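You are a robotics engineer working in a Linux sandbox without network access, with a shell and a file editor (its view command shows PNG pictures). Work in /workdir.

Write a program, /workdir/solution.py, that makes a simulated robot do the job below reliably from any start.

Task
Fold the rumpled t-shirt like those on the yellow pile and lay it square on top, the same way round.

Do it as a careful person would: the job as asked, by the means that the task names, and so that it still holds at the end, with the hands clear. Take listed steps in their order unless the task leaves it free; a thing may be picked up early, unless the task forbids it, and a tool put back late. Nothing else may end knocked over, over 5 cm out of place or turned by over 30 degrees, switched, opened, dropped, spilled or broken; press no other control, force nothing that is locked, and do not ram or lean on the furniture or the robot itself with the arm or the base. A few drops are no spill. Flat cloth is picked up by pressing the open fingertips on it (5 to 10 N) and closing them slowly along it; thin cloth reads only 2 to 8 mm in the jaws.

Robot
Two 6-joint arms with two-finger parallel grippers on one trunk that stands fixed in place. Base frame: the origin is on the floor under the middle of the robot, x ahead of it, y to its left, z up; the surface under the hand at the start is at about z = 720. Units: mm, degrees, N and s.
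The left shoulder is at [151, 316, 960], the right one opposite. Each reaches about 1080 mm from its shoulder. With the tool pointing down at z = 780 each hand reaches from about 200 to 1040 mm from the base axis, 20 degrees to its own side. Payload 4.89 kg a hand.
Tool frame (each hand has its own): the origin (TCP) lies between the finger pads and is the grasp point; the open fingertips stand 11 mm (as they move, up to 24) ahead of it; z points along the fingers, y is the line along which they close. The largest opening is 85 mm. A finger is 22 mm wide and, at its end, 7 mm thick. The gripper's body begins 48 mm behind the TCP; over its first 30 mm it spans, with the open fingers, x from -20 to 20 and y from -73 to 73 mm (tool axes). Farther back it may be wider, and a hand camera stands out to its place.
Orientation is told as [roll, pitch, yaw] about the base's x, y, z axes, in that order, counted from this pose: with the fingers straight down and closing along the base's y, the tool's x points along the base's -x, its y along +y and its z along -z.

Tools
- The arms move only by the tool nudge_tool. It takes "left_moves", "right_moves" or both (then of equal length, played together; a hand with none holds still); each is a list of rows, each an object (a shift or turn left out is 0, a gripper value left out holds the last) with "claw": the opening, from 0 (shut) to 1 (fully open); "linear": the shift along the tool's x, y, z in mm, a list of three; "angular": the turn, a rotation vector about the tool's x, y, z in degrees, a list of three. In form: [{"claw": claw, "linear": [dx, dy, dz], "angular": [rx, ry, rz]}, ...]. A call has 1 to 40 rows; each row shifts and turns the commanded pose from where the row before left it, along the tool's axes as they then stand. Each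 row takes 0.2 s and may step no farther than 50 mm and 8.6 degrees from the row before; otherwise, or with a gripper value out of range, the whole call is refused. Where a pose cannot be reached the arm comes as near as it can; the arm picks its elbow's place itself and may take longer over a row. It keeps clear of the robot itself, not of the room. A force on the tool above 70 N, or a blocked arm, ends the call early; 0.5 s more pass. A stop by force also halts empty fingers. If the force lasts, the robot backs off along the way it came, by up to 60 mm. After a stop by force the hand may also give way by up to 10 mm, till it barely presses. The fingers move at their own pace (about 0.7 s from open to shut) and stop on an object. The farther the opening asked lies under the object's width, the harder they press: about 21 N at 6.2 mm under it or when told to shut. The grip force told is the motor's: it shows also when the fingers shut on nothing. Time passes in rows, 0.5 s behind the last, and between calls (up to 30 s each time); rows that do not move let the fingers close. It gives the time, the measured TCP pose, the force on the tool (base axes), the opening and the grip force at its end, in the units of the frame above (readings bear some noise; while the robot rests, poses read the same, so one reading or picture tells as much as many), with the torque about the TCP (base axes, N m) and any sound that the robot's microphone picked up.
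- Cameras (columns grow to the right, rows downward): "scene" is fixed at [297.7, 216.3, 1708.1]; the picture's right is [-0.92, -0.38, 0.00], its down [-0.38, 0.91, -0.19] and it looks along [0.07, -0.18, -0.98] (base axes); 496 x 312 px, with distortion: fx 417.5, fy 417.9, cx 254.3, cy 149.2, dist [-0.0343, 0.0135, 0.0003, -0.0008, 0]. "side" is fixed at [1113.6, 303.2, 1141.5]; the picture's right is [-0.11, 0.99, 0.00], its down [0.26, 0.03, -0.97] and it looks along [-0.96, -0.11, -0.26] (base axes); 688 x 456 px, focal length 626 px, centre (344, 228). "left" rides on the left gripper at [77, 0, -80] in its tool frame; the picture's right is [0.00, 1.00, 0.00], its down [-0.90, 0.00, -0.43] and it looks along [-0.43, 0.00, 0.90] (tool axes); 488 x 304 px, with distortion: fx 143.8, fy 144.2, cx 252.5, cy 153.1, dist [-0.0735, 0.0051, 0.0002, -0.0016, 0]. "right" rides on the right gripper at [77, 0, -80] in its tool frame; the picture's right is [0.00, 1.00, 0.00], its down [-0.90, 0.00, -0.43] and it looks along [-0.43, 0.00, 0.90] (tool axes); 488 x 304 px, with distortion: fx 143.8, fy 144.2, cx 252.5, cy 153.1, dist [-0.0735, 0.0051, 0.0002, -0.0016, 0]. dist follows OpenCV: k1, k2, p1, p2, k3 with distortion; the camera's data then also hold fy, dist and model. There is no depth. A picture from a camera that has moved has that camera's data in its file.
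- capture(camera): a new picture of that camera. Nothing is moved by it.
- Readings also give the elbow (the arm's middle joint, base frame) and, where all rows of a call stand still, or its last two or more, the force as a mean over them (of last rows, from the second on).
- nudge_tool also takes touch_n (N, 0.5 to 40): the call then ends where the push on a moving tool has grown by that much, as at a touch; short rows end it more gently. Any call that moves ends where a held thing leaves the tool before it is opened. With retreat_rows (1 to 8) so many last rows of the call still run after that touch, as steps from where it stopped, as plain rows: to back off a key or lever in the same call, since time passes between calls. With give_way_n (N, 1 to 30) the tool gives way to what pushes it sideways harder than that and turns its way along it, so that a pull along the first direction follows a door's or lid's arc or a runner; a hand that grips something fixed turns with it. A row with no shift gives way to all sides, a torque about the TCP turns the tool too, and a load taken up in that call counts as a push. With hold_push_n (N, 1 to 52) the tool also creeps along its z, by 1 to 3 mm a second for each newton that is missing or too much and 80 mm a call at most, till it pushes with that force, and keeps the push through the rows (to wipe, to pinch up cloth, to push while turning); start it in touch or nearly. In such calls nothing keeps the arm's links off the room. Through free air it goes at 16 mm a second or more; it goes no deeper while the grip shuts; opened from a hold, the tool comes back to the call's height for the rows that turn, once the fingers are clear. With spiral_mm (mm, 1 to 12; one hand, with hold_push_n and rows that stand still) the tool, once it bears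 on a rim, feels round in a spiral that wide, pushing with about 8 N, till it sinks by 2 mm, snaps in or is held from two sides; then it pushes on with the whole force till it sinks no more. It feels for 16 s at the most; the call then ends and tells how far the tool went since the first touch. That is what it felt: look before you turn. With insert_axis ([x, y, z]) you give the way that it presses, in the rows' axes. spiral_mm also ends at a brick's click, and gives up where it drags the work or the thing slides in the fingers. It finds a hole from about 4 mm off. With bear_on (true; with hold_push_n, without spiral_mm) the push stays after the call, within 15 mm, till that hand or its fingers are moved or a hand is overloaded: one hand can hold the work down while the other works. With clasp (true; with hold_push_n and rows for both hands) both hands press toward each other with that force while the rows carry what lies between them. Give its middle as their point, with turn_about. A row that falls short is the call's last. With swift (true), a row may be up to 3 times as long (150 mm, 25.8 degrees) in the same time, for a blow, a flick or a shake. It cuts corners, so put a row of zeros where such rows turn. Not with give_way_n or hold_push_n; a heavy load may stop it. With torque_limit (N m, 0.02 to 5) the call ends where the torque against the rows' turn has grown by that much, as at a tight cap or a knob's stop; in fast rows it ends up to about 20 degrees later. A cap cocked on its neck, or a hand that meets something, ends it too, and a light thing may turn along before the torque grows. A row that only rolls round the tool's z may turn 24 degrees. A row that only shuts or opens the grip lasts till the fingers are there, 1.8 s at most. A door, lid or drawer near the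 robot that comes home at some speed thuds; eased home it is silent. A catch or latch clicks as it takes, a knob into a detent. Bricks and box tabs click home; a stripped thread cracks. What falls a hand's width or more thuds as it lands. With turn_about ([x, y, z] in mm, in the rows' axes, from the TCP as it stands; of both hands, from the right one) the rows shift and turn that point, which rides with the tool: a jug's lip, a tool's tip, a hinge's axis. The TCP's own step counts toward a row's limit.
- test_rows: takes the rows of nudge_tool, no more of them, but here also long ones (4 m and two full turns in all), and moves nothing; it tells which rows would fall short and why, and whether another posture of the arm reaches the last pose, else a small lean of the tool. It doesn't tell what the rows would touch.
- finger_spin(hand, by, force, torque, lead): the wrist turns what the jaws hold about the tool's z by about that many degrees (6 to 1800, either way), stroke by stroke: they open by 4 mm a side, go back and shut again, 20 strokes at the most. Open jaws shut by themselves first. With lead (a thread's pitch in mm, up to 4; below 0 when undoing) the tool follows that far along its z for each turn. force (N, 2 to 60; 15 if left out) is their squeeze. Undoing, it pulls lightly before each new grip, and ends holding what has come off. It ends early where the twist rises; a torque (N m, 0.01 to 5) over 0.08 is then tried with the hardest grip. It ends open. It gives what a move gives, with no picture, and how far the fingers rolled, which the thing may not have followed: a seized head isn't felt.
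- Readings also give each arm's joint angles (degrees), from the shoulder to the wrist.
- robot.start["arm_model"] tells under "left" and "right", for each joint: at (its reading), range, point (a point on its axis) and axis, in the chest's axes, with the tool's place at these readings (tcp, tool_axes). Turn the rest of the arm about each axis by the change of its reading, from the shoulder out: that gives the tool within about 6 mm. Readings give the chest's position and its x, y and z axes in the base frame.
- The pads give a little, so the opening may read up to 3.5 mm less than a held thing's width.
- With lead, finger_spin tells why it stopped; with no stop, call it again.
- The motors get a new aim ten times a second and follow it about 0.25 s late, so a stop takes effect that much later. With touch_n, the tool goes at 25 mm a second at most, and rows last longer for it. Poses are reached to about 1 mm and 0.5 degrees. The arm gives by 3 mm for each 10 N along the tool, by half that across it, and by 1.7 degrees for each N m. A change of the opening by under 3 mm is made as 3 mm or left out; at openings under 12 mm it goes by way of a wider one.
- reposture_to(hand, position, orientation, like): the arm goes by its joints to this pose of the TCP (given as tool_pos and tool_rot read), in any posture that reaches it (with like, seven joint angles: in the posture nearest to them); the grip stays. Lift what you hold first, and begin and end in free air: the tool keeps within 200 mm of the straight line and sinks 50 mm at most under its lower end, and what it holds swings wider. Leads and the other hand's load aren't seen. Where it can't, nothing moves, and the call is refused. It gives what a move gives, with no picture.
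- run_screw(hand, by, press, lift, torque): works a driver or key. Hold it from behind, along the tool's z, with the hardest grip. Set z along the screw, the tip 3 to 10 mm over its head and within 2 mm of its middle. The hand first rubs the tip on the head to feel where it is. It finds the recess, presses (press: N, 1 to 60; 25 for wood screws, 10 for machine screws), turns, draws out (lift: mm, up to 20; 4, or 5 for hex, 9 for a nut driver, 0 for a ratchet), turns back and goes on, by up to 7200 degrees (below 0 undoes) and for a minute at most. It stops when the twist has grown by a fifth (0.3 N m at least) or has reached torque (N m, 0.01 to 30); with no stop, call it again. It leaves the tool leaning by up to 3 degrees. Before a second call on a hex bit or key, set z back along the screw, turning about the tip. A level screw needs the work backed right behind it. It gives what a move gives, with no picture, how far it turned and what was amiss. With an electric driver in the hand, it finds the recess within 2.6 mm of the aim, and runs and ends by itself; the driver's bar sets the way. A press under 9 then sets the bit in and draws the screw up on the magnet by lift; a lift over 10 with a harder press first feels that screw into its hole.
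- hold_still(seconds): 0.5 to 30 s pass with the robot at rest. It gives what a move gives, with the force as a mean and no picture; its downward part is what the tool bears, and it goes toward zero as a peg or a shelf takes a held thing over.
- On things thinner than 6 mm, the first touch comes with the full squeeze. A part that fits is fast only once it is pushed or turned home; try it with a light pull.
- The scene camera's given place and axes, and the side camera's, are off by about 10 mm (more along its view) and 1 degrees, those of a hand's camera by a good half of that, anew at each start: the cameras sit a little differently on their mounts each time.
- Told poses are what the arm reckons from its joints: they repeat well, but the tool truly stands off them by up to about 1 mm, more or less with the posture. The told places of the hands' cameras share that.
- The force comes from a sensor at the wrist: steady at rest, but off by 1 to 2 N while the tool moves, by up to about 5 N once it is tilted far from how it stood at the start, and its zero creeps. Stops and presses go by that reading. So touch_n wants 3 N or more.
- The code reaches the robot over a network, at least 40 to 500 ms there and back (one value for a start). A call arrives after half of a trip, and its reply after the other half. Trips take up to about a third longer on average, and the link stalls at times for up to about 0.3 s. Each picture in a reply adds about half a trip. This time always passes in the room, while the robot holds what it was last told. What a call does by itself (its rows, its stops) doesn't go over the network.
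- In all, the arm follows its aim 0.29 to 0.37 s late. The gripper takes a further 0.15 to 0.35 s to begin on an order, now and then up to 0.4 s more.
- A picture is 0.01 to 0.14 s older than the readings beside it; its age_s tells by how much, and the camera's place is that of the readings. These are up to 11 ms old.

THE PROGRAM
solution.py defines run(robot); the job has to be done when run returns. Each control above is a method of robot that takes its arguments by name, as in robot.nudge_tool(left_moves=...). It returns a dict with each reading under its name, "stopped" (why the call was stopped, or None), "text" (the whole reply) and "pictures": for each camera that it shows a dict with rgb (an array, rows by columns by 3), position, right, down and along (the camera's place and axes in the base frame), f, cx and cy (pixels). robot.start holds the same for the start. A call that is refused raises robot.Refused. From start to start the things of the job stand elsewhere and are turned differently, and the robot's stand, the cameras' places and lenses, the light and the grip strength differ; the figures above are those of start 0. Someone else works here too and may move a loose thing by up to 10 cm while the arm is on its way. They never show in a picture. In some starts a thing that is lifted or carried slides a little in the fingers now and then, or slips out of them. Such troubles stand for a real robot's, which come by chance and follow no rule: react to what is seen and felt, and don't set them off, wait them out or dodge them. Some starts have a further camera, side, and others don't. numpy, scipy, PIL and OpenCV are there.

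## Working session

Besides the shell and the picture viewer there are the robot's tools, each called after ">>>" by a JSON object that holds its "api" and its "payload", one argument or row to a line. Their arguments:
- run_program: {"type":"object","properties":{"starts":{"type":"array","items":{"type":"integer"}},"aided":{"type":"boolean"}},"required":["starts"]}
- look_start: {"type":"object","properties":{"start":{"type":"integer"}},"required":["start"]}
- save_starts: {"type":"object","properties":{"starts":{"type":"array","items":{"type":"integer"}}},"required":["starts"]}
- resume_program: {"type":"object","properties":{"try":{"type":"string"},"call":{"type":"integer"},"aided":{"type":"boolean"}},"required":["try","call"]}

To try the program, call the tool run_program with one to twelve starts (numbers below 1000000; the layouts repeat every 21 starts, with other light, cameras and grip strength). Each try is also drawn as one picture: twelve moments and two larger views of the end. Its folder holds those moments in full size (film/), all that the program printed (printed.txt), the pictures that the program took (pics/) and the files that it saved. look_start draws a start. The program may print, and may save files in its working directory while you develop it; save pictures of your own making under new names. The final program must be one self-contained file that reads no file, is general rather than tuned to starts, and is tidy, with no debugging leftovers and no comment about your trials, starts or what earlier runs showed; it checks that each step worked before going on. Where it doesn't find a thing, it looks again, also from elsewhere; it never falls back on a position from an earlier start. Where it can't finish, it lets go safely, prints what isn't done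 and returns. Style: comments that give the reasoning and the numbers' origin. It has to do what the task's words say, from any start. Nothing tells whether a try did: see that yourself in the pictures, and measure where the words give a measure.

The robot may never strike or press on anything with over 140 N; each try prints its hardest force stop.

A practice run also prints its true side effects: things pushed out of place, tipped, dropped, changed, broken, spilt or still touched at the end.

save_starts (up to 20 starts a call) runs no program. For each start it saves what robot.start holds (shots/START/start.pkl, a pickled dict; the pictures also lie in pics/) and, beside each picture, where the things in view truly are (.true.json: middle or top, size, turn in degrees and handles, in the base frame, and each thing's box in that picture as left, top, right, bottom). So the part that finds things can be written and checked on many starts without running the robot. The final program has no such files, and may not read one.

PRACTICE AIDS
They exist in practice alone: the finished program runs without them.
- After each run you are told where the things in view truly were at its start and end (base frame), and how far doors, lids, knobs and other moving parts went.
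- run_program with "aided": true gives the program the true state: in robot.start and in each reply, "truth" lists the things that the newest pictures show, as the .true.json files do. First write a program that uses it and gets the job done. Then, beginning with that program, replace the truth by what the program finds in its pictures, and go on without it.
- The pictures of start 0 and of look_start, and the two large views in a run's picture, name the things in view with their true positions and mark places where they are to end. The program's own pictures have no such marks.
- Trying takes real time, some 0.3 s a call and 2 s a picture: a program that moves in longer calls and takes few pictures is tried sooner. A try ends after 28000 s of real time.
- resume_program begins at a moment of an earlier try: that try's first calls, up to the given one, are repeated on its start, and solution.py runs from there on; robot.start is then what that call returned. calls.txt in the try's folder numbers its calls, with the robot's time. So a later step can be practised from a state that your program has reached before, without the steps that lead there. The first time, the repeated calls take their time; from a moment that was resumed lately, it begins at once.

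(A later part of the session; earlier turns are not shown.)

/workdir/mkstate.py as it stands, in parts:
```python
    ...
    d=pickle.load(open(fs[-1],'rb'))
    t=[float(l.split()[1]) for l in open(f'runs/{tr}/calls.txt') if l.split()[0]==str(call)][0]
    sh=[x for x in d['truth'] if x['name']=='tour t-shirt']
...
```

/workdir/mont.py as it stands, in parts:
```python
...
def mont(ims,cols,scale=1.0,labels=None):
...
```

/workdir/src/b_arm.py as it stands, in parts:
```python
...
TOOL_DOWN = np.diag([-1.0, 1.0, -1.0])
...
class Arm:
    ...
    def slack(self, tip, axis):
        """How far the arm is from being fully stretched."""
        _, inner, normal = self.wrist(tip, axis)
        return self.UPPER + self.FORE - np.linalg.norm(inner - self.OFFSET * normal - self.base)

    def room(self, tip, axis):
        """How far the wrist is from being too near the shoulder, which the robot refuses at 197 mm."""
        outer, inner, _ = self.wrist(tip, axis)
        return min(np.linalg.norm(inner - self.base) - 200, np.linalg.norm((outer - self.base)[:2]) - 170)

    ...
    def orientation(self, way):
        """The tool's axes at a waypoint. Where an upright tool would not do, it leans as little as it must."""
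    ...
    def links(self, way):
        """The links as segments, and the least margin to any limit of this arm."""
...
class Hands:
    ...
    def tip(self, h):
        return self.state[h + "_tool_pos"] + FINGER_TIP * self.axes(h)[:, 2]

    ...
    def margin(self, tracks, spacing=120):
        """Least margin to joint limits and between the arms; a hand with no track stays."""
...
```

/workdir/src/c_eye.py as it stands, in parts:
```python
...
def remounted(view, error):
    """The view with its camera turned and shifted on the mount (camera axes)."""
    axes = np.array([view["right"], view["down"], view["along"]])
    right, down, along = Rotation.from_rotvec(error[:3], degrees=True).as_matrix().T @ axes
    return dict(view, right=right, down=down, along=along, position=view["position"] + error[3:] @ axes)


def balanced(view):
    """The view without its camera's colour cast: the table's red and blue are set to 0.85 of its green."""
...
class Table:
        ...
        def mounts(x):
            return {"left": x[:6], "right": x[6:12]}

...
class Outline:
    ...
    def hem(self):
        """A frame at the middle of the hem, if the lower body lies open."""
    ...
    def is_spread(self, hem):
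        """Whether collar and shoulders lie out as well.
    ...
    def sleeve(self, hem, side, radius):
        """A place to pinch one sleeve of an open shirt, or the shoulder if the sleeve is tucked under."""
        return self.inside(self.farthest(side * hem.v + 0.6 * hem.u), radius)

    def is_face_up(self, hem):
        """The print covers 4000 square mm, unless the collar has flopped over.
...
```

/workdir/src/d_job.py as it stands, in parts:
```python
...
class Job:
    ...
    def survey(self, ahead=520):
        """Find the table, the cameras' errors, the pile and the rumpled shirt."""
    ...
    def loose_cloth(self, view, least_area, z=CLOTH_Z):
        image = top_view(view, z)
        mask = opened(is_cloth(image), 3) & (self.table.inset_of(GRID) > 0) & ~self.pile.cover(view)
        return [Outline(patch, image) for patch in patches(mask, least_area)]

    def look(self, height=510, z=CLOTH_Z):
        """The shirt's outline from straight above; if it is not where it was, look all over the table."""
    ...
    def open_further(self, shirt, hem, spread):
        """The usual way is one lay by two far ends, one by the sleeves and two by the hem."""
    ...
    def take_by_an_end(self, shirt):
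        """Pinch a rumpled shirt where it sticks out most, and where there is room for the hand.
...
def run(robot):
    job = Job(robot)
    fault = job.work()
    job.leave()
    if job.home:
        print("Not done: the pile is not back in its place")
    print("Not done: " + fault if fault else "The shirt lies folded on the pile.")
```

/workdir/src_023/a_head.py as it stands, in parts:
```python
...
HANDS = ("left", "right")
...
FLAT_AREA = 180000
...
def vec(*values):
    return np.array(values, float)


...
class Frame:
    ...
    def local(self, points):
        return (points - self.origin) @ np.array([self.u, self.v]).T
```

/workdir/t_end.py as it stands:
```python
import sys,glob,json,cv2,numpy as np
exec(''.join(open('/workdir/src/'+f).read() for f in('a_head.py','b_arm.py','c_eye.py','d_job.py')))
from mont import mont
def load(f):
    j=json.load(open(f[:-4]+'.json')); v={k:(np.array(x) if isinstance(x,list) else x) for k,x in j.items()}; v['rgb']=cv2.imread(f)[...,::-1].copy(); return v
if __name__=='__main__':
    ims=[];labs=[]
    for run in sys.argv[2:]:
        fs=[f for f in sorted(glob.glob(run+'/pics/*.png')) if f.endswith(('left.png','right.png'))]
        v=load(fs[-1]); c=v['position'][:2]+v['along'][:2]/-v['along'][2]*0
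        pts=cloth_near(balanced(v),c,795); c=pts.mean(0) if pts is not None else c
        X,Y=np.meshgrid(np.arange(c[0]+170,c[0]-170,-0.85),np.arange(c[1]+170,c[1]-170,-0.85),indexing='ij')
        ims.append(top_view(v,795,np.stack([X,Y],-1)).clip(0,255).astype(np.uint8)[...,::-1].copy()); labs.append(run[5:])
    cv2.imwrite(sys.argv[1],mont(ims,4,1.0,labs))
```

View /workdir/tmp/e.png

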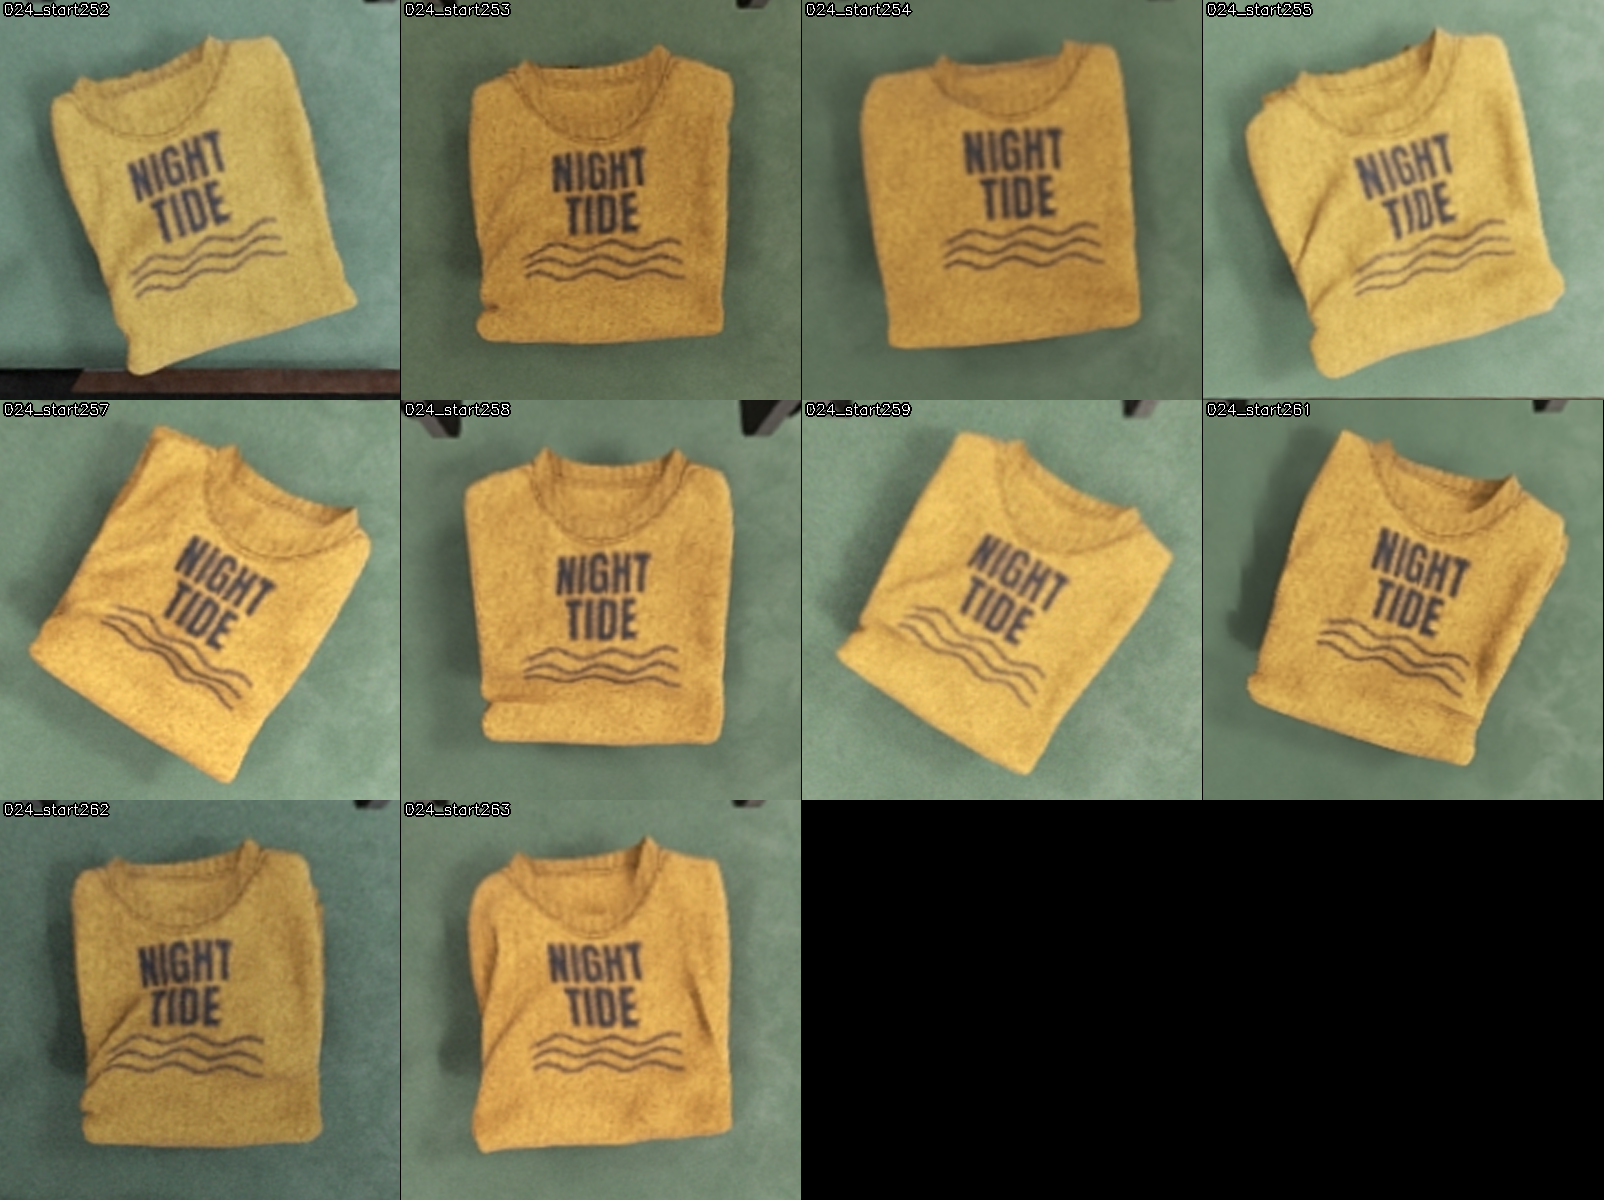

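```bash
cd /workdir; cat mock.py | head -90; ls shots | head -30; ls runs/024_start260/pics/*.png | sed 's/.*\///' | tr '\n' ' '
```

```text
"""Kinematic stand-in: scripted shirt shapes, only to catch exceptions and bad plans."""
import sys,os,pickle,glob,time,json
import numpy as np, cv2
from scipy.spatial.transform import Rotation as Rot
os.makedirs('/workdir/tmp/mock',exist_ok=True); os.chdir('/workdir/tmp/mock')
for f in glob.glob('*'): os.remove(f)
sys.path.insert(0,'/workdir'); import solution as S
from solution import *
lay=int(sys.argv[1]); FACE=int(sys.argv[2]) if len(sys.argv)>2 else 1
PILES={16:(345,-425,-5),17:(384,-359,-4),0:(370,-327,14),1:(470,-341,-1),13:(501,-318,-25),14:(528,-330,-23),19:(441,-379,8),2:(483,-317,8),3:(448,-402,18),5:(525,-384,-31),7:(457,-363,-31),9:(498,-394,-18),6:(464,-297,-1),10:(417,-288,0),11:(486,-316,3),12:(441,-314,-3),15:(473,-328,-16),18:(414,-307,-13),20:(562,-372,9),4:(1073,-74,81),8:(991,-91,104)}
st=pickle.load(open(f'/workdir/shots/{lay}/start.pkl','rb'))
TB=S.Table([st['pictures'][h] for h in HANDS]); TB.calibrate([(h,st['pictures'][h]) for h in HANDS]); print('table',TB.edges.round())
if lay in(4,8): TB.edges[2]=TB.edges[0]+1250
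else: TB.edges[1]=TB.edges[3]-1250
PF=Frame(PILES[lay][:2],PILES[lay][2])
half=[(0,172),(305,172),(300,212),(378,257),(435,165),(480,50)]
FLAT=half+[(u,-v) for u,v in half[::-1]]
def rect(u0,u1,v0,v1): return [(u0,v0),(u1,v0),(u1,v1),(u0,v1)]
class R:
    class Refused(Exception): pass
    def __init__(s):
        s.pos={h:np.array(st[h+'_tool_pos']) for h in HANDS}; s.R={h:Rot.from_euler('xyz',st[h+'_tool_rot'],degrees=True).as_matrix()@TOOL_DOWN for h in HANDS}
        s.op={h:85. for h in HANDS}; s.t=0; s.stage='heap'; s.up=bool(FACE); s.ptop=780; s.ends=None
        s.frame=Frame((420,200) if lay not in(4,8) else (500,-180),30); s.poly=[(150,0),(60,90),(-100,80),(-120,-70),(40,-90)]; s.ink=[]
        s.start=dict(st); s.start.update(s.read()); s.start['pictures']={h:s.render(h) for h in HANDS}; s.ntaut=0
        s.start['truth']=[dict(name='tour t-shirt',centre=[{v:k for k,v in S._HEAPS.items()}[lay],0,0])] if hasattr(S,'_HEAPS') else []
    def read(s,stopped=None):
        o=dict(t=round(s.t,1),stopped=stopped,text='t: 0',pictures={})
        for h in HANDS:
            o[h+'_tool_pos']=s.pos[h].round(1).tolist(); o[h+'_tool_rot']=Rot.from_matrix(s.R[h]@TOOL_DOWN).as_euler('xyz',degrees=True).round(1).tolist(); o[h+'_opening']=s.op[h]; o[h+'_contact_force']=[0,0,0]
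        return o
    def tip(s,h): return s.pos[h]+24*s.R[h][:,2]
    def nudge_tool(s,touch_n=None,hold_push_n=None,clasp=None,**k):
        global PF
        assert len({len(r) for r in k.values()})==1
        stop=None; held=[h for h in HANDS if s.op[h]<5]; tips={h:s.tip(h) for h in HANDS}
        worst=(999,); yaws={h:bearing(s.R[h][:,1])-90 for h in HANDS}
        for i in range(len(next(iter(k.values())))):
            if i: worst=min(worst,s.gap()+(i,))
            for key,rows in k.items():
                h=key.split('_')[0]; assert 1<=len(rows)<=40; json.dumps(rows); r=rows[i]
                l=np.array(r.get('linear',[0,0,0.]));a=np.array(r.get('angular',[0,0,0.])); assert np.linalg.norm(l)<=50 and np.linalg.norm(a)<=8.6,(l,a)
                s.pos[h]=s.pos[h]+s.R[h]@l; s.R[h]=s.R[h]@Rot.from_rotvec(a,degrees=True).as_matrix()
                if 'claw' in r: assert 0<=r['claw']<=1; s.op[h]=max(r['claw']*85,2.)
        worst=min(worst,s.gap()+(i,))
        if worst[0]<30: S.log('   TIGHT',worst); print('TIGHT',[f.name for f in __import__('traceback').extract_stack() if 'solution' in f.filename and f.name not in('traced','run','work','attempt','send','nudge_tool')],worst)
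        s.t+=.2*len(rows)+.8+4*bool(hold_push_n)
        fn=[f.name for f in __import__('traceback').extract_stack()]
        if 'slide_pile' in fn and len(k)==1:
            h=next(iter(k)).split('_')[0]; d=(s.tip(h)-tips[h])
            if hold_push_n or (abs(d[2])<3 and tips[h][2]<730):
                F0=Frame(tips[h][:2],yaws[h]); F1=Frame(s.tip(h)[:2],bearing(s.R[h][:,1])-90); q=F0.local(PF.origin)
                if not hold_push_n: q[0]=min(q[0],103)
                PF=Frame(F1.point(*q),PF.angle+F1.angle-F0.angle); print('pile',PF.origin.round(),round(PF.angle))
        if 'slide_pile' in fn: return s.read()
        if touch_n:
            s.ntaut+=1; span=(500 if s.ntaut==1 else 585) if 'stretch_out' in fn else 530 if 'lay_by_sleeves' in fn else 330
            m=(s.pos['left']+s.pos['right'])/2; d=unit(s.pos['left']-s.pos['right'])
            for h in HANDS: s.pos[h]=m+SIDE[h]*d*span/2
            stop='the force on the tool changed by as much as was asked'
        if 'trail' in fn and len(held)==1:
            h=held[0]; s.frame=Frame(s.tip(h)[:2],bearing(s.tip(OTHER[h])-s.tip(h)-vec(68,0,0))); s.poly=[(100,40),(100,-40),(400,-50),(450,0),(400,60)]; s.ink=[]
        if len(held)==2 and s.op['left']>5:
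            m=(tips['left']+tips['right'])[:2]/2; line=unit((tips['left']-tips['right'])[:2]); n=leftward(line)
            if 'lay' in fn:
                n=n*np.sign(n@(m-s.last)); f=Frame(m,bearing(-n))
                if 'stretch_out' in fn: s.frame=f; s.poly=[(0,295),(0,-295),(60,-290),(180,-190),(280,140),(190,170),(150,110)]; s.ink=[]
                elif 'lay_by_sleeves' in fn:
                    s.frame=Frame(f.point(370,0),f.angle+180); hf=[(0,172),(305,172),(340,230),(370,260)]; s.poly=hf+[(u,-v) for u,v in hf[::-1]]; s.ink=[] if s.up else [rect(330,360,-25,25)]
                else:
                    if s.turned_over(f): s.up=not s.up
                    s.frame=Frame(f.point(-15,0),f.angle); s.poly=FLAT; s.ink=[rect(320,400,-30,30)] if s.up else []
                    if os.environ.get("PLEAT") and (s.up if os.environ.get("UP") else not s.up) and not hasattr(s,'pl'): s.pl=1; s.poly=[(u,min(v,175)*float(os.environ['PLEAT'])) for u,v in FLAT]
            elif 'stack' in fn: s.poly=None; s.ptop=805
            elif 'fold_side' in fn:
                sg=np.sign(s.frame.local(s.grab)[1]); s.poly=[(u,sg*min(sg*v,101)) for u,v in s.poly]
            elif 'fold' in fn:
                s.poly=rect(245,476,-103,103)
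        if hold_push_n and len(k)==2: s.grab=(s.tip('left')+s.tip('right'))[:2]/2; s.line0=(s.tip('left')-s.tip('right'))[:2]
        if 'take_off_pile' in fn: s.ptop=780
        if touch_n: s.last=(s.tip('left')+s.tip('right'))[:2]/2
        return s.read(stop)
    def gap(s):
        L=[]
        for h in HANDS:
            A=Arm(st,h); A.orientation=lambda w,h=h:s.R[h]; yaw=bearing(-s.R[h][:,0]); hd=A.heading(s.tip(h)); L.append(A.links(Way(s.tip(h),hd+wrap(yaw-hd))))
        g=segment_gaps(L[0][0],L[1][0])-Arm.RADII[:,None]-Arm.RADII[None]; i,j=np.unravel_index(g.argmin(),g.shape); N='shoulder upper fore w1 w2 hand jaws cam'.split()
        e=L[0][0][3][0]; B=np.hypot(max(0,370-e[1]),max(0,e[2]-1005))-30 if lay in(4,8) else 999
        B=min(B,3*(28-Arm(st,'left').heading(s.tip('left')))) if lay in(4,8) else B
        return min((round(B),'BOARD'),(round(g.min()),N[i]+'-'+N[j]),(round(L[0][1])+10,'left limit'),(round(L[1][1])+10,'right limit'))
0
1
10
11
12
13
14
15
16
17
18
19
2
20
21
22
25
29
3
4
41
42
46
5
50
6
7
8
9
000_left.png 000_right.png 000_scene.png 000_side.png 002_left.png 003_right.png 006_left.png 007_right.png 010_left.png 011_right.png 013_left.png 014_right.png 017_left.png 020_right.png 022_right.png 030_left.png 043_right.png 056_right.png 058_right.png 072_right.png 085_right.png 097_right.png 110_right.png 122_right.png 135_right.png 143_left.png 151_left.png 159_left.png 166_left.png 174_left.png 182_left.png 189_left.png 197_left.png 204_left.png 212_left.png 220_left.png 227_left.png 235_left.png 242_left.png 
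```

```bash
cd /workdir; cat > t_rep.py <<'E'
from t_end import *
import pickle,re
class Rep:
    class Refused(Exception): pass
    def __init__(s,run):
        n=int(run.split('start')[1]); st=pickle.load(open(f'/workdir/shots/{n%21}/start.pkl','rb'))
        s.fs=[f for f in sorted(glob.glob(run+'/pics/*.png')) if f.endswith(('left.png','right.png'))]
        s.start=dict(st); s.start['pictures']={'left':load(s.fs[0]),'right':load(s.fs[1])}; s.i=2
        s.pos={h:np.array(st[h+'_tool_pos']) for h in HANDS}; s.R={h:Rotation.from_euler('xyz',st[h+'_tool_rot'],degrees=True).as_matrix()@TOOL_DOWN for h in HANDS}; s.op={h:85 for h in HANDS}; s.t=0; s.verbose=False
        calls=[l.split() for l in open(run+'/calls.txt')]; s.caps=[(int(c[0]),float(c[1])) for c in calls if c[3]=='capture']
    def read(s):
        o=dict(t=s.t,stopped=None,text='',pictures={})
        for h in HANDS:
            o[h+'_tool_pos']=s.pos[h].round(1).tolist(); o[h+'_tool_rot']=Rotation.from_matrix(s.R[h]@TOOL_DOWN).as_euler('xyz',degrees=True).round(1).tolist(); o[h+'_opening']=s.op[h]
        return o
    def nudge_tool(s,touch_n=None,hold_push_n=None,**k):
        for key,rows in k.items():
            h=key.split('_')[0]
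            for r in rows:
                s.pos[h]=s.pos[h]+s.R[h]@np.array(r.get('linear',[0,0,0.])); s.R[h]=s.R[h]@Rotation.from_rotvec(r.get('angular',[0,0,0.]),degrees=True).as_matrix()
                if 'claw' in r: s.op[h]=max(2,85*r['claw'])
        o=s.read()
        if s.verbose: print('   move',[f.name for f in __import__('traceback').extract_stack()[-5:-2]],len(rows),{h:(np.round(o[h+'_tool_pos']).tolist(),np.round(o[h+'_tool_rot']).tolist()) for h in HANDS if h+'_moves' in k})
        return o
    def capture(s,camera):
        f=s.fs[s.i]; 
        if s.verbose or camera not in f: print('   pic',camera,f,s.caps[s.i-2])
        s.i+=1; return {'pictures':{camera:load(f)}}
    def seek(s,call): s.i=2+[c for c,_ in s.caps].index(call)
def surveyed(run):
    r=Rep(run); j=Job(r); j.survey(); print('table',round(j.table.angle,1),j.table.edges.round(),'pile',j.pile.frame.origin.round(),round(j.pile.frame.angle),round(j.pile.length),round(j.pile.width),j.pile.top,'fence',j.hands.arms['left'].fence); return r,j
def sheet(run,out,lo,hi,cols=5,scale=0.65):
    r=Rep(run); ims=[cv2.imread(f) for f,c in zip(r.fs[2:],r.caps) if lo<=c[1]<=hi]; labs=['%d %ds %s'%(*c,f[-9:-4]) for f,c in zip(r.fs[2:],r.caps) if lo<=c[1]<=hi]
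    cv2.imwrite(out,mont(ims,cols,scale,labs))
E
cat > tmp/a.py <<'E'
import sys; sys.path.insert(0,'/workdir')
from t_rep import *
r,j=surveyed('runs/024_start260'); print(r.caps)
r.seek(142); r.verbose=True; j.shirt_at=vec(575,10); j.lays=['ends','hem']; 
s=j.look(); hem=s.hem(); print(hem.origin,hem.angle,s.is_spread(hem),s.area)
j.goal=hem
_a=j.hands.assign
def assign(c):
    x=_a(c); print('assign',x[1],{h:(t[0].tip.round(),round(t[0].yaw)) for h,t in x[0].items()}); return x
j.hands.assign=assign
_p=j.hands.pinch
def pinch(spots,w):
    for h,way in spots.items():
        for dz in (100,50,0):
            wy=way._replace(tip=way.tip+vec(0,0,dz)); A=j.hands.arms[h]; ax=A.orientation(wy); print(h,dz,'lean',np.degrees(np.arccos(-ax[2,2])).round(),'slack',A.slack(wy.tip,ax[:,2]).round(),'room',A.room(wy.tip,ax[:,2]).round(),'lim',A.links(wy)[1].round())
    for dz in (100,50,0): print(dz,j.hands.margin({h:[way._replace(tip=way.tip+vec(0,0,dz))] for h,way in spots.items()}))
    _p(spots,w); sys.exit()
j.hands.pinch=pinch
j.open_further(s,hem,False)
E
python3 tmp/a.py
```

```text
table -0.0 [ 311. -371. 1396.  332.] pile [992. -92.] 104 230 209 778.0 fence 301.7165749699468
[(2, 2.2), (3, 2.4), (5, 5.6), (6, 5.7), (8, 10.6), (9, 10.7), (11, 13.4), (12, 13.5), (14, 20.7), (16, 26.4), (18, 31.3), (23, 48.5), (33, 83.0), (43, 112.4), (45, 113.9), (55, 148.4), (65, 181.4), (75, 210.5), (85, 243.3), (95, 271.9), (107, 302.0), (114, 313.9), (121, 327.8), (128, 340.6), (135, 353.8), (142, 367.3), (149, 380.4), (156, 393.7), (163, 406.4), (170, 419.4), (177, 433.4), (184, 446.2), (191, 458.9), (198, 472.7), (205, 486.2)]
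   move ['view_over', 'travel', 'move'] 19 {'left': ([647.0, 10.0, 1137.0], [-0.0, 10.0, 0.0]), 'right': ([380.0, -440.0, 1084.0], [0.0, -0.0, -0.0])}
   pic left runs/024_start260/pics/174_left.png (142, 367.3)
[ 616.45455371 -186.28423238] 96.75600536076595 False 147572.0
assign 29.062169634059842 {'left': (array([354., 147., 724.]), 8), 'right': (array([797., 207., 724.]), 8)}
assign 29.062169634059842 {'left': (array([354., 147., 724.]), 8), 'right': (array([797., 207., 724.]), 8)}
left 100 lean 0.0 slack 510.0 room 135.0 lim 270.0
left 50 lean 0.0 slack 527.0 room 119.0 lim 238.0
left 0 lean 4.0 slack 531.0 room 116.0 lim 231.0
right 100 lean 14.0 slack 14.0 room 614.0 lim 145.0
right 50 lean 12.0 slack 10.0 room 618.0 lim 104.0
right 0 lean 12.0 slack 12.0 room 616.0 lim 121.0
100 138.13910987027182
50 103.50957051672367
0 117.36887470251108
   move ['pinch', 'travel', 'move'] 18 {'left': ([354.0, 147.0, 848.0], [0.0, 0.0, 8.0]), 'right': ([793.0, 203.0, 847.0], [8.0, -12.0, 7.0])}
   move ['pinch', 'pinch', 'move'] 3 {'left': ([353.0, 146.0, 748.0], [3.0, -2.0, 8.0]), 'right': ([794.0, 204.0, 748.0], [6.0, -10.0, 7.0])}
   move ['take', 'pinch', 'pinch'] 9 {'left': ([353.0, 146.0, 748.0], [3.0, -2.0, 8.0]), 'right': ([794.0, 204.0, 748.0], [6.0, -10.0, 7.0])}
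```

View /workdir/runs/024_start260/film/10_424s.png

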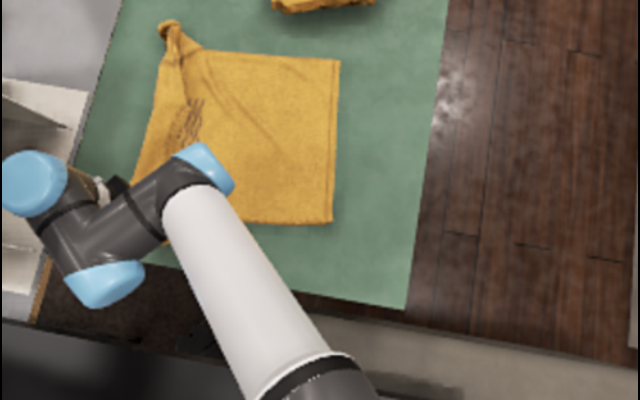

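```bash
cd /workdir; cat > tmp/a.py <<'E'
import sys; sys.path.insert(0,'/workdir')
from t_rep import *
r,j=surveyed('runs/024_start260')
sheet('runs/024_start260','tmp/s.png',100,330,4,0.8)
_a=j.hands.assign
def assign(c):
    x=_a(c); print('assign',x[1],x[0] and {h:(t[0].tip.round(),round(t[0].yaw)) for h,t in x[0].items()}); return x
j.hands.assign=assign
_p=j.hands.pinch
class X(Exception):pass
def pinch(spots,w):
    for h,way in spots.items():
        for dz in (100,0):
            wy=way._replace(tip=way.tip+vec(0,0,dz)); A=j.hands.arms[h]; ax=A.orientation(wy); print(h,dz,'lean',np.degrees(np.arccos(-ax[2,2])).round(),'slack',A.slack(wy.tip,ax[:,2]).round(),'room',A.room(wy.tip,ax[:,2]).round(),'lim',A.links(wy)[1].round())
    _p(spots,w); raise X
j.hands.pinch=pinch
for call in (107,114,142):
    r.seek(call); r.verbose=True; j.shirt_at=vec(575,10); j.hands.held=set()
    s=j.look(); hem=s.hem(); print(hem.origin,hem.angle,s.is_spread(hem),s.area)
    try: j.take_by_an_end(s)
    except X: pass
E
python3 tmp/a.py;  sed -n 95,125p runs/024_start260/calls.txt | awk '{printf "%s:%s%s ", $1,$2,($4=="capture"?"C":"")}'
```

```text
table -0.0 [ 311. -371. 1396.  332.] pile [992. -92.] 104 230 209 778.0 fence 301.7165749699468
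   move ['view_over', 'travel', 'move'] 19 {'left': ([647.0, 10.0, 1137.0], [-0.0, 10.0, 0.0]), 'right': ([380.0, -440.0, 1084.0], [0.0, -0.0, -0.0])}
   pic left runs/024_start260/pics/135_right.png (107, 302.0)
[ 620.95304813 -183.34426991] 97.49244106433154 False 146692.0
assign 79.28651388102824 {'right': (array([376., 175., 724.]), -37)}
right 100 lean 0.0 slack 242.0 room 390.0 lim 248.0
right 0 lean 0.0 slack 256.0 room 376.0 lim 248.0
   move ['pinch', 'travel', 'move'] 15 {'left': ([380.0, 262.0, 1084.0], [-0.0, 0.0, 0.0]), 'right': ([376.0, 175.0, 848.0], [-0.0, 0.0, -37.0])}
   move ['pinch', 'pinch', 'move'] 3 {'right': ([376.0, 175.0, 748.0], [-0.0, 0.0, -37.0])}
   move ['take', 'pinch', 'pinch'] 8 {'right': ([376.0, 175.0, 748.0], [-0.0, 0.0, -37.0])}
   move ['view_over', 'travel', 'move'] 19 {'left': ([647.0, 10.0, 1137.0], [-0.0, 10.0, 0.0]), 'right': ([380.0, -440.0, 1084.0], [0.0, 0.0, -0.0])}
   pic left runs/024_start260/pics/143_left.png (114, 313.9)
[ 616.75965962 -186.52573003] 96.84961183007536 False 147404.0
assign 80.7983969403704 {'right': (array([368., 171., 724.]), -36)}
right 100 lean 0.0 slack 249.0 room 384.0 lim 250.0
right 0 lean 0.0 slack 263.0 room 370.0 lim 250.0
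   move ['pinch', 'travel', 'move'] 15 {'left': ([380.0, 262.0, 1084.0], [-0.0, 0.0, 0.0]), 'right': ([369.0, 171.0, 848.0], [-0.0, 0.0, -36.0])}
   move ['pinch', 'pinch', 'move'] 3 {'right': ([368.0, 171.0, 748.0], [-0.0, 0.0, -36.0])}
   move ['take', 'pinch', 'pinch'] 8 {'right': ([368.0, 171.0, 748.0], [-0.0, 0.0, -36.0])}
   move ['view_over', 'travel', 'move'] 19 {'left': ([647.0, 10.0, 1137.0], [-0.0, 10.0, 0.0]), 'right': ([380.0, -440.0, 1084.0], [0.0, 0.0, -0.0])}
   pic left runs/024_start260/pics/174_left.png (142, 367.3)
[ 616.45455371 -186.28423238] 96.75600536076595 False 147572.0
assign 80.10617814629214 {'right': (array([370., 173., 724.]), -36)}
right 100 lean 0.0 slack 247.0 room 386.0 lim 249.0
right 0 lean 0.0 slack 261.0 room 372.0 lim 249.0
   move ['pinch', 'travel', 'move'] 15 {'left': ([380.0, 262.0, 1084.0], [-0.0, 0.0, 0.0]), 'right': ([370.0, 173.0, 848.0], [-0.0, 0.0, -36.0])}
   move ['pinch', 'pinch', 'move'] 3 {'right': ([370.0, 173.0, 748.0], [-0.0, 0.0, -36.0])}
   move ['take', 'pinch', 'pinch'] 8 {'right': ([370.0, 173.0, 748.0], [-0.0, 0.0, -36.0])}
95:271.9C 96:276.7 97:278.0 98:282.4 99:285.1 100:287.0 101:287.9 102:291.5 103:295.0 104:296.4 105:297.6 106:301.9 107:302.0C 108:305.2 109:306.4 110:307.7 111:309.3 112:310.5 113:313.9 114:313.9C 115:318.4 116:319.5 117:320.9 118:323.1 119:324.3 120:327.7 121:327.8C 122:331.8 123:333.2 124:334.3 125:335.9 
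```

View /workdir/tmp/s.png

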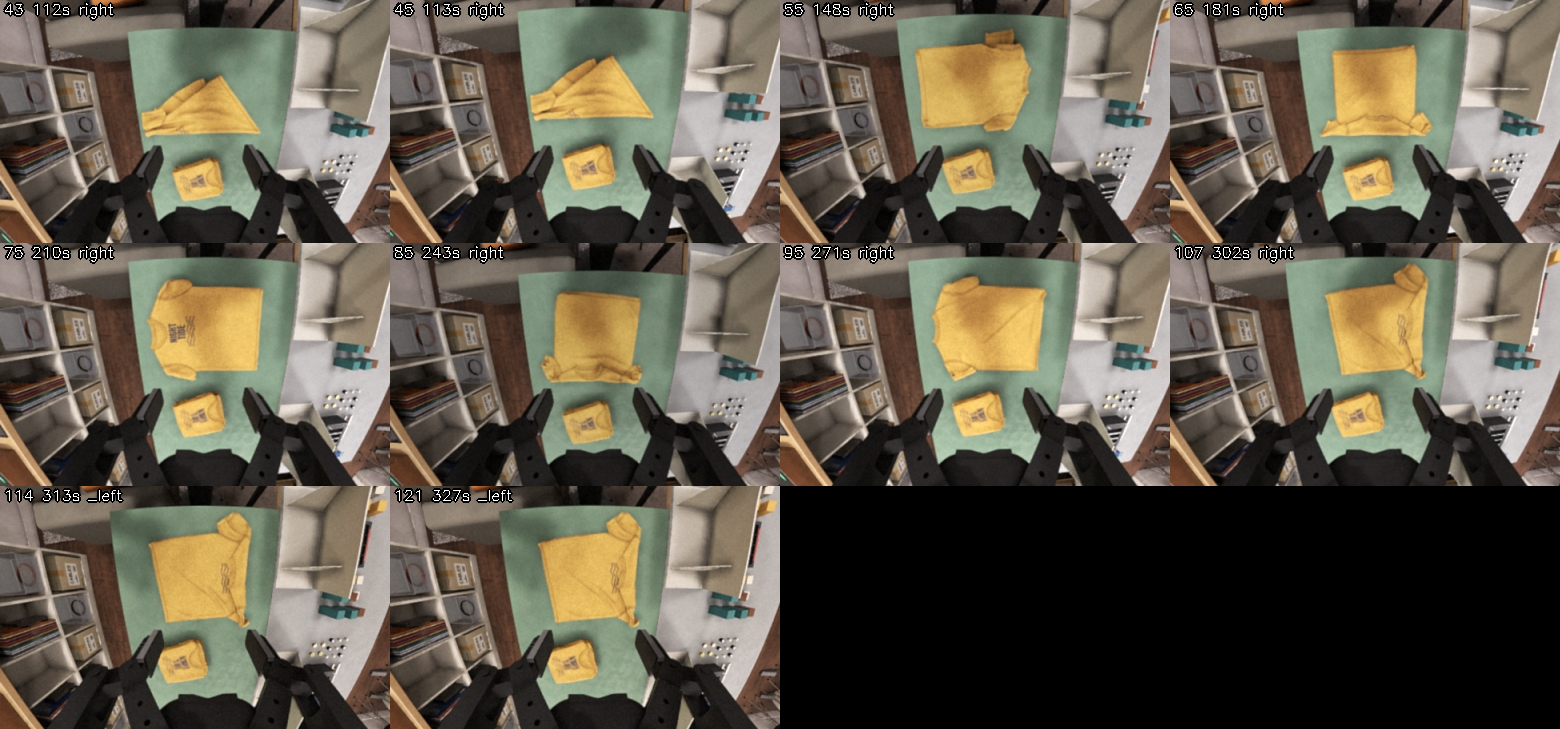

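```bash
cd /workdir; cat > t_sum.py <<'E'
from t_rep import *
for run in sys.argv[1:]:
    print('==',run); r,j=surveyed(run); out=[]
    for f,c in list(zip(r.fs[2:],r.caps))[r.i-2:]:
        v=load(f); h='left' if 'left' in f else 'right'
        if v['position'][2]<1200: out.append('%d.'%c[1]); continue
        o=j.loose_cloth(remounted(balanced(v),j.mounts[h]),80*80)
        if not o: out.append('%d:none'%c[1]); continue
        o=o[0]; hem=o.hem()
        if not hem: out.append('%d:-(%.2f)'%(c[1],o.area/FLAT_AREA)); continue
        g=[s*hem.local(o.sleeve(hem,s,45))[1] for s in (1,-1)]; u,vv=hem.local(o.points).T
        out.append('%d:%s%s@%d(%.2f,L%d,r%d,%d,%d)'%(c[1],'U' if o.is_face_up(hem) else 'D','S' if o.is_spread(hem) else 'x',hem.angle,o.area/FLAT_AREA,u.max(),min(vv.max(),-vv.min()),*g))
    print(' '.join(out))
E
timeout 570 python3 t_sum.py runs/024_start2{60,56,53,54,55,63,58}
```

```text
== runs/024_start260
table -0.0 [ 311. -371. 1396.  332.] pile [992. -92.] 104 230 209 778.0 fence 301.7165749699468
31:-(0.16) 48. 83. 112:-(0.50) 113:-(0.51) 148:Dx@91(0.89,L474,r198,197,170) 181:Ux@0(0.78,L372,r264,239,240) 210:Ux@-89(0.93,L481,r204,171,177) 243:Ux@-5(0.80,L397,r232,208,201) 271:Dx@-90(0.92,L471,r210,198,161) 302:Ux@97(0.82,L414,r239,213,221) 313:Ux@96(0.82,L415,r240,212,221) 327:Ux@96(0.82,L414,r239,212,222) 340:Ux@97(0.82,L415,r238,214,222) 353:Ux@97(0.82,L415,r238,212,222) 367:Ux@96(0.82,L414,r239,215,221) 380:Ux@96(0.82,L413,r240,216,220) 393:Ux@96(0.82,L414,r239,215,221) 406:Ux@96(0.82,L415,r239,214,220) 419:Ux@96(0.82,L414,r239,215,222) 433:Ux@96(0.82,L415,r238,213,222) 446:Ux@96(0.82,L414,r240,216,220) 458:Ux@96(0.82,L416,r239,213,221) 472:Ux@97(0.82,L416,r238,214,223) 486:Ux@96(0.82,L416,r240,213,221)
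== runs/024_start256
table 0.0 [ 310. -371. 1492.  334.] pile [1075.  -76.] 82 235 214 772.0 fence 304.40016235373747
34:-(0.16) 49. 78. 106. 135:-(0.54) 138:-(0.54) 174:-(0.77) 189. 222. 252. 279:-(0.56) 281:-(0.55) 314. 340:-(0.41) 341:-(0.41) 356. 381:-(0.63) 413:Ux@-1(0.75,L367,r265,245,239) 442:US@-83(0.94,L484,r203,181,186) 468:DS@178(0.95,L487,r229,219,206) 469:DS@177(0.95,L486,r228,220,205) 488:-(0.70) 512:-(0.53) 539. 552:-(0.28) 557. 562:-(0.27) 580. 609. 636:-(0.62) 664:Dx@0(0.73,L363,r264,245,239) 697:US@86(0.97,L481,r233,211,240) 725:DS@-175(0.95,L484,r230,237,203) 727:DS@-175(0.95,L484,r230,237,203) 746:-(0.71) 763:-(0.52) 791. 816. 821. 826:-(0.30) 830. 859. 863:-(0.26) 884. 917. 949. 979. 1006:-(0.46) 1008:-(0.46) 1042:Dx@0(0.74,L401,r243,219,230) 1073:US@83(0.97,L478,r256,231,237) 1101:DS@-176(0.93,L481,r200,174,206) 1104:DS@-176(0.93,L481,r199,174,205) 1121:-(0.75) 1139:-(0.52) 1164. 1192:-(0.27) 1197. 1205:-(0.27) 1210. 1217:-(0.27) 1222. 1231:-(0.27) 1236. 1244:-(0.27) 1249. 1257:-(0.27) 1262. 1269:-(0.27) 1275. 1283:-(0.27) 1288. 1296:-(0.27) 1301. 1309:-(0.27) 1314. 1321:-(0.27) 1326. 1331. 1336. 1342.
== runs/024_start253
table 0.2 [ 228. -810.  931.  440.] pile [ 481. -340.] -1 230 208 776.0 fence inf
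28:-(0.16) 49. 84. 119. 148:-(0.57) 150:-(0.57) 181:Dx@-4(0.72,L358,r257,249,232) 211:US@-90(0.95,L479,r231,209,239) 245:Dx@-177(0.93,L483,r206,142,231) 273:Ux@-6(0.82,L423,r252,230,227) 305:US@-88(0.94,L481,r214,185,186) 339:Dx@178(0.93,L488,r175,239,125) 356. 385:-(0.54) 387:-(0.54) 422:-(0.82) 457:-(0.76) 478. 505:-(0.56) 533:Ux@-1(0.73,L355,r263,241,240) 562:US@-88(0.97,L482,r214,185,235) 593:Dx@-179(0.90,L489,r181,211,126) 624:Ux@2(0.77,L401,r184,141,238) 658:US@-88(0.94,L479,r221,205,197) 693:Dx@-180(0.92,L484,r198,187,165) 711. 737:-(0.52) 739:-(0.52) 772:-(0.77) 774:-(0.77) 790. 820. 849:-(0.68) 874:Dx@0(0.75,L362,r264,252,240) 906:US@-89(0.95,L478,r251,225,224) 936:DS@179(0.95,L483,r224,229,198) 939:DS@180(0.95,L484,r225,230,200) 956:-(0.71) 978:-(0.51) 1006. 1010. 1041. 1043.
== runs/024_start254
table -0.2 [ 229. -856.  931.  391.] pile [ 483. -316.] 8 232 210 774.0 fence inf
32:-(0.16) 51. 86. 122:-(0.62) 157:Ux@0(0.71,L355,r261,249,236) 190:US@-88(0.92,L472,r205,181,230) 220:Dx@175(0.87,L459,r207,214,183) 255:Ux@-3(0.71,L347,r248,221,252) 286:US@-89(0.95,L473,r206,178,240) 321:DS@171(0.93,L486,r228,194,204) 324:DS@171(0.93,L486,r227,196,204) 345:-(0.67) 371:-(0.49) 398. 403. 439. 442. 444. 470. 504. 542. 580. 617. 652:-(0.68) 677. 713. 745. 782. 820. 855:-(0.60) 858:-(0.60) 881. 914:-(0.63) 944:Dx@0(0.72,L363,r260,236,237) 976:Ux@-92(0.90,L460,r215,240,189) 1018:Dx@87(0.73,L361,r263,247,241) 1041:Dx@87(0.74,L361,r265,246,242) 1065:Dx@87(0.73,L362,r264,242,240) 1095. 1123:-(0.52) 1160:Dx@-1(0.72,L360,r257,244,232) 1195:Ux@-89(0.88,L452,r236,211,231) 1241:Dx@90(0.70,L347,r263,251,239) 1265. 1295:-(0.61) 1297:-(0.61) 1337:Ux@0(0.74,L362,r254,234,229) 1373:US@-88(0.92,L470,r204,178,211) 1404:DS@173(0.93,L483,r224,196,215) 1408:DS@173(0.94,L483,r224,195,216) 1432:-(0.68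) 1457:-(0.50) 1484. 1489. 1524. 1526.
== runs/024_start255
table 0.2 [ 227. -860.  930.  388.] pile [ 446. -401.] 18 230 208 776.0 fence inf
23:-(0.16) 45. 80. 114. 144:-(0.39) 148:-(0.39) 189:-(0.32) 192:-(0.31) 211. 238:-(0.64) 270:Dx@-3(0.72,L380,r256,229,247) 300:Ux@-90(0.91,L471,r229,208,214) 332:Dx@91(0.75,L362,r271,246,249) 353. 385:-(0.62) 413:Ux@3(0.71,L377,r258,239,231) 445:US@-88(0.92,L480,r207,177,188) 476:DS@-180(0.92,L488,r206,178,183) 477:DS@-180(0.92,L490,r204,178,182) 498:-(0.68) 521:-(0.52) 549. 552. 583. 586. 587. 611. 642. 673:-(0.65) 706:Dx@0(0.72,L355,r262,239,247) 738:US@-92(0.92,L480,r222,198,216) 772:DS@-180(0.96,L483,r220,232,196) 774:DS@-179(0.96,L484,r223,231,199) 791:-(0.70) 813:-(0.52) 837. 841. 868. 871.
== runs/024_start263
table 0.1 [ 228. -859.  930.  387.] pile [ 483. -318.] 1 232 212 774.0 fence inf
23:-(0.16) 41. 74. 101:-(0.52) 102:-(0.52) 125. 159. 189:-(0.54) 191:-(0.54) 224:Dx@-91(0.89,L473,r177,148,220) 225:Dx@-91(0.89,L473,r179,150,219) 253:Ux@-3(0.81,L398,r260,236,226) 286:US@-90(0.93,L472,r204,177,224) 319:DS@165(0.93,L487,r213,187,211) 320:DS@166(0.93,L485,r212,188,212) 340:-(0.74) 360:-(0.51) 389. 421:-(0.55) 422:-(0.54) 456:-(0.79) 474. 504. 530:-(0.53) 532:-(0.53) 565:DS@-86(0.92,L476,r205,181,241) 601:US@92(0.96,L481,r251,236,228) 629:DS@162(0.93,L489,r224,215,199) 631:DS@162(0.93,L488,r224,216,198) 650:-(0.70) 670:-(0.50) 695. 698. 723. 725.
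== runs/024_start258
table -0.1 [ 180. -908.  883.  342.] pile [ 466. -296.] -3 232 210 774.0 fence inf
23:-(0.16) 41. 75. 109. 138. 170. 197:-(0.51) 198:-(0.51) 214. 243. 277. 311. 339:-(0.53) 340:-(0.53) 361. 390:-(0.47) 392:-(0.47) 433:Ux@7(0.70,L365,r244,219,241) 459:US@-89(0.97,L480,r219,189,243) 496:DS@160(0.98,L489,r242,217,225) 498:DS@159(0.98,L491,r246,219,223) 516:-(0.73) 537:-(0.51) 565. 568. 598. 601.
```

```bash
cd /workdir; python3 -c "
from t_rep import *
sheet('runs/024_start256','tmp/s.png',700,1400,6,0.54)"; awk '$2>1100{printf "%s:%s%s ", $1,$2,($4=="capture"?"C":"")}' runs/024_start256/calls.txt
```

```text
373:1101.5 374:1101.7C 375:1104.0 376:1104.2C 377:1108.7 378:1110.3 379:1113.2 380:1115.1 381:1117.5 382:1121.7 383:1121.8C 384:1124.8 385:1126.1 386:1130.2 387:1133.3 388:1135.7 389:1139.2 390:1139.3C 391:1142.9 392:1145.0 393:1147.7 394:1152.4 395:1156.2 396:1163.9 397:1164.0C 398:1168.4 399:1170.0 400:1178.8 401:1183.4 402:1184.5 403:1186.0 404:1188.4 405:1191.9 406:1192.0C 407:1197.6 408:1197.7C 409:1199.6 410:1200.7 411:1205.2 412:1205.3C 413:1210.2 414:1210.3C 415:1212.2 416:1213.3 417:1217.8 418:1217.9C 419:1222.7 420:1222.8C 421:1224.7 422:1226.6 423:1231.1 424:1231.2C 425:1236.3 426:1236.4C 427:1238.3 428:1239.4 429:1243.9 430:1244.0C 431:1248.9 432:1249.0C 433:1251.3 434:1252.5 435:1257.2 436:1257.3C 437:1262.1 438:1262.2C 439:1263.9 440:1265.1 441:1269.7 442:1269.8C 443:1275.5 444:1275.6C 445:1278.1 446:1279.2 447:1283.8 448:1283.9C 449:1288.6 450:1288.8C 451:1290.7 452:1291.8 453:1296.5 454:1296.6C 455:1301.5 456:1301.6C 457:1303.3 458:1304.4 459:1308.9 460:1309.0C 461:1313.9 462:1314.0C 463:1315.9 464:1317.0 465:1321.6 466:1321.7C 467:1326.5 468:1326.6C 469:1328.3 470:1329.4 471:1331.2 472:1331.3C 473:1333.2 474:1334.3 475:1336.0 476:1336.1C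 477:1338.3 478:1340.3 479:1342.8 480:1342.9C 481:1345.1 482:1346.3 
```

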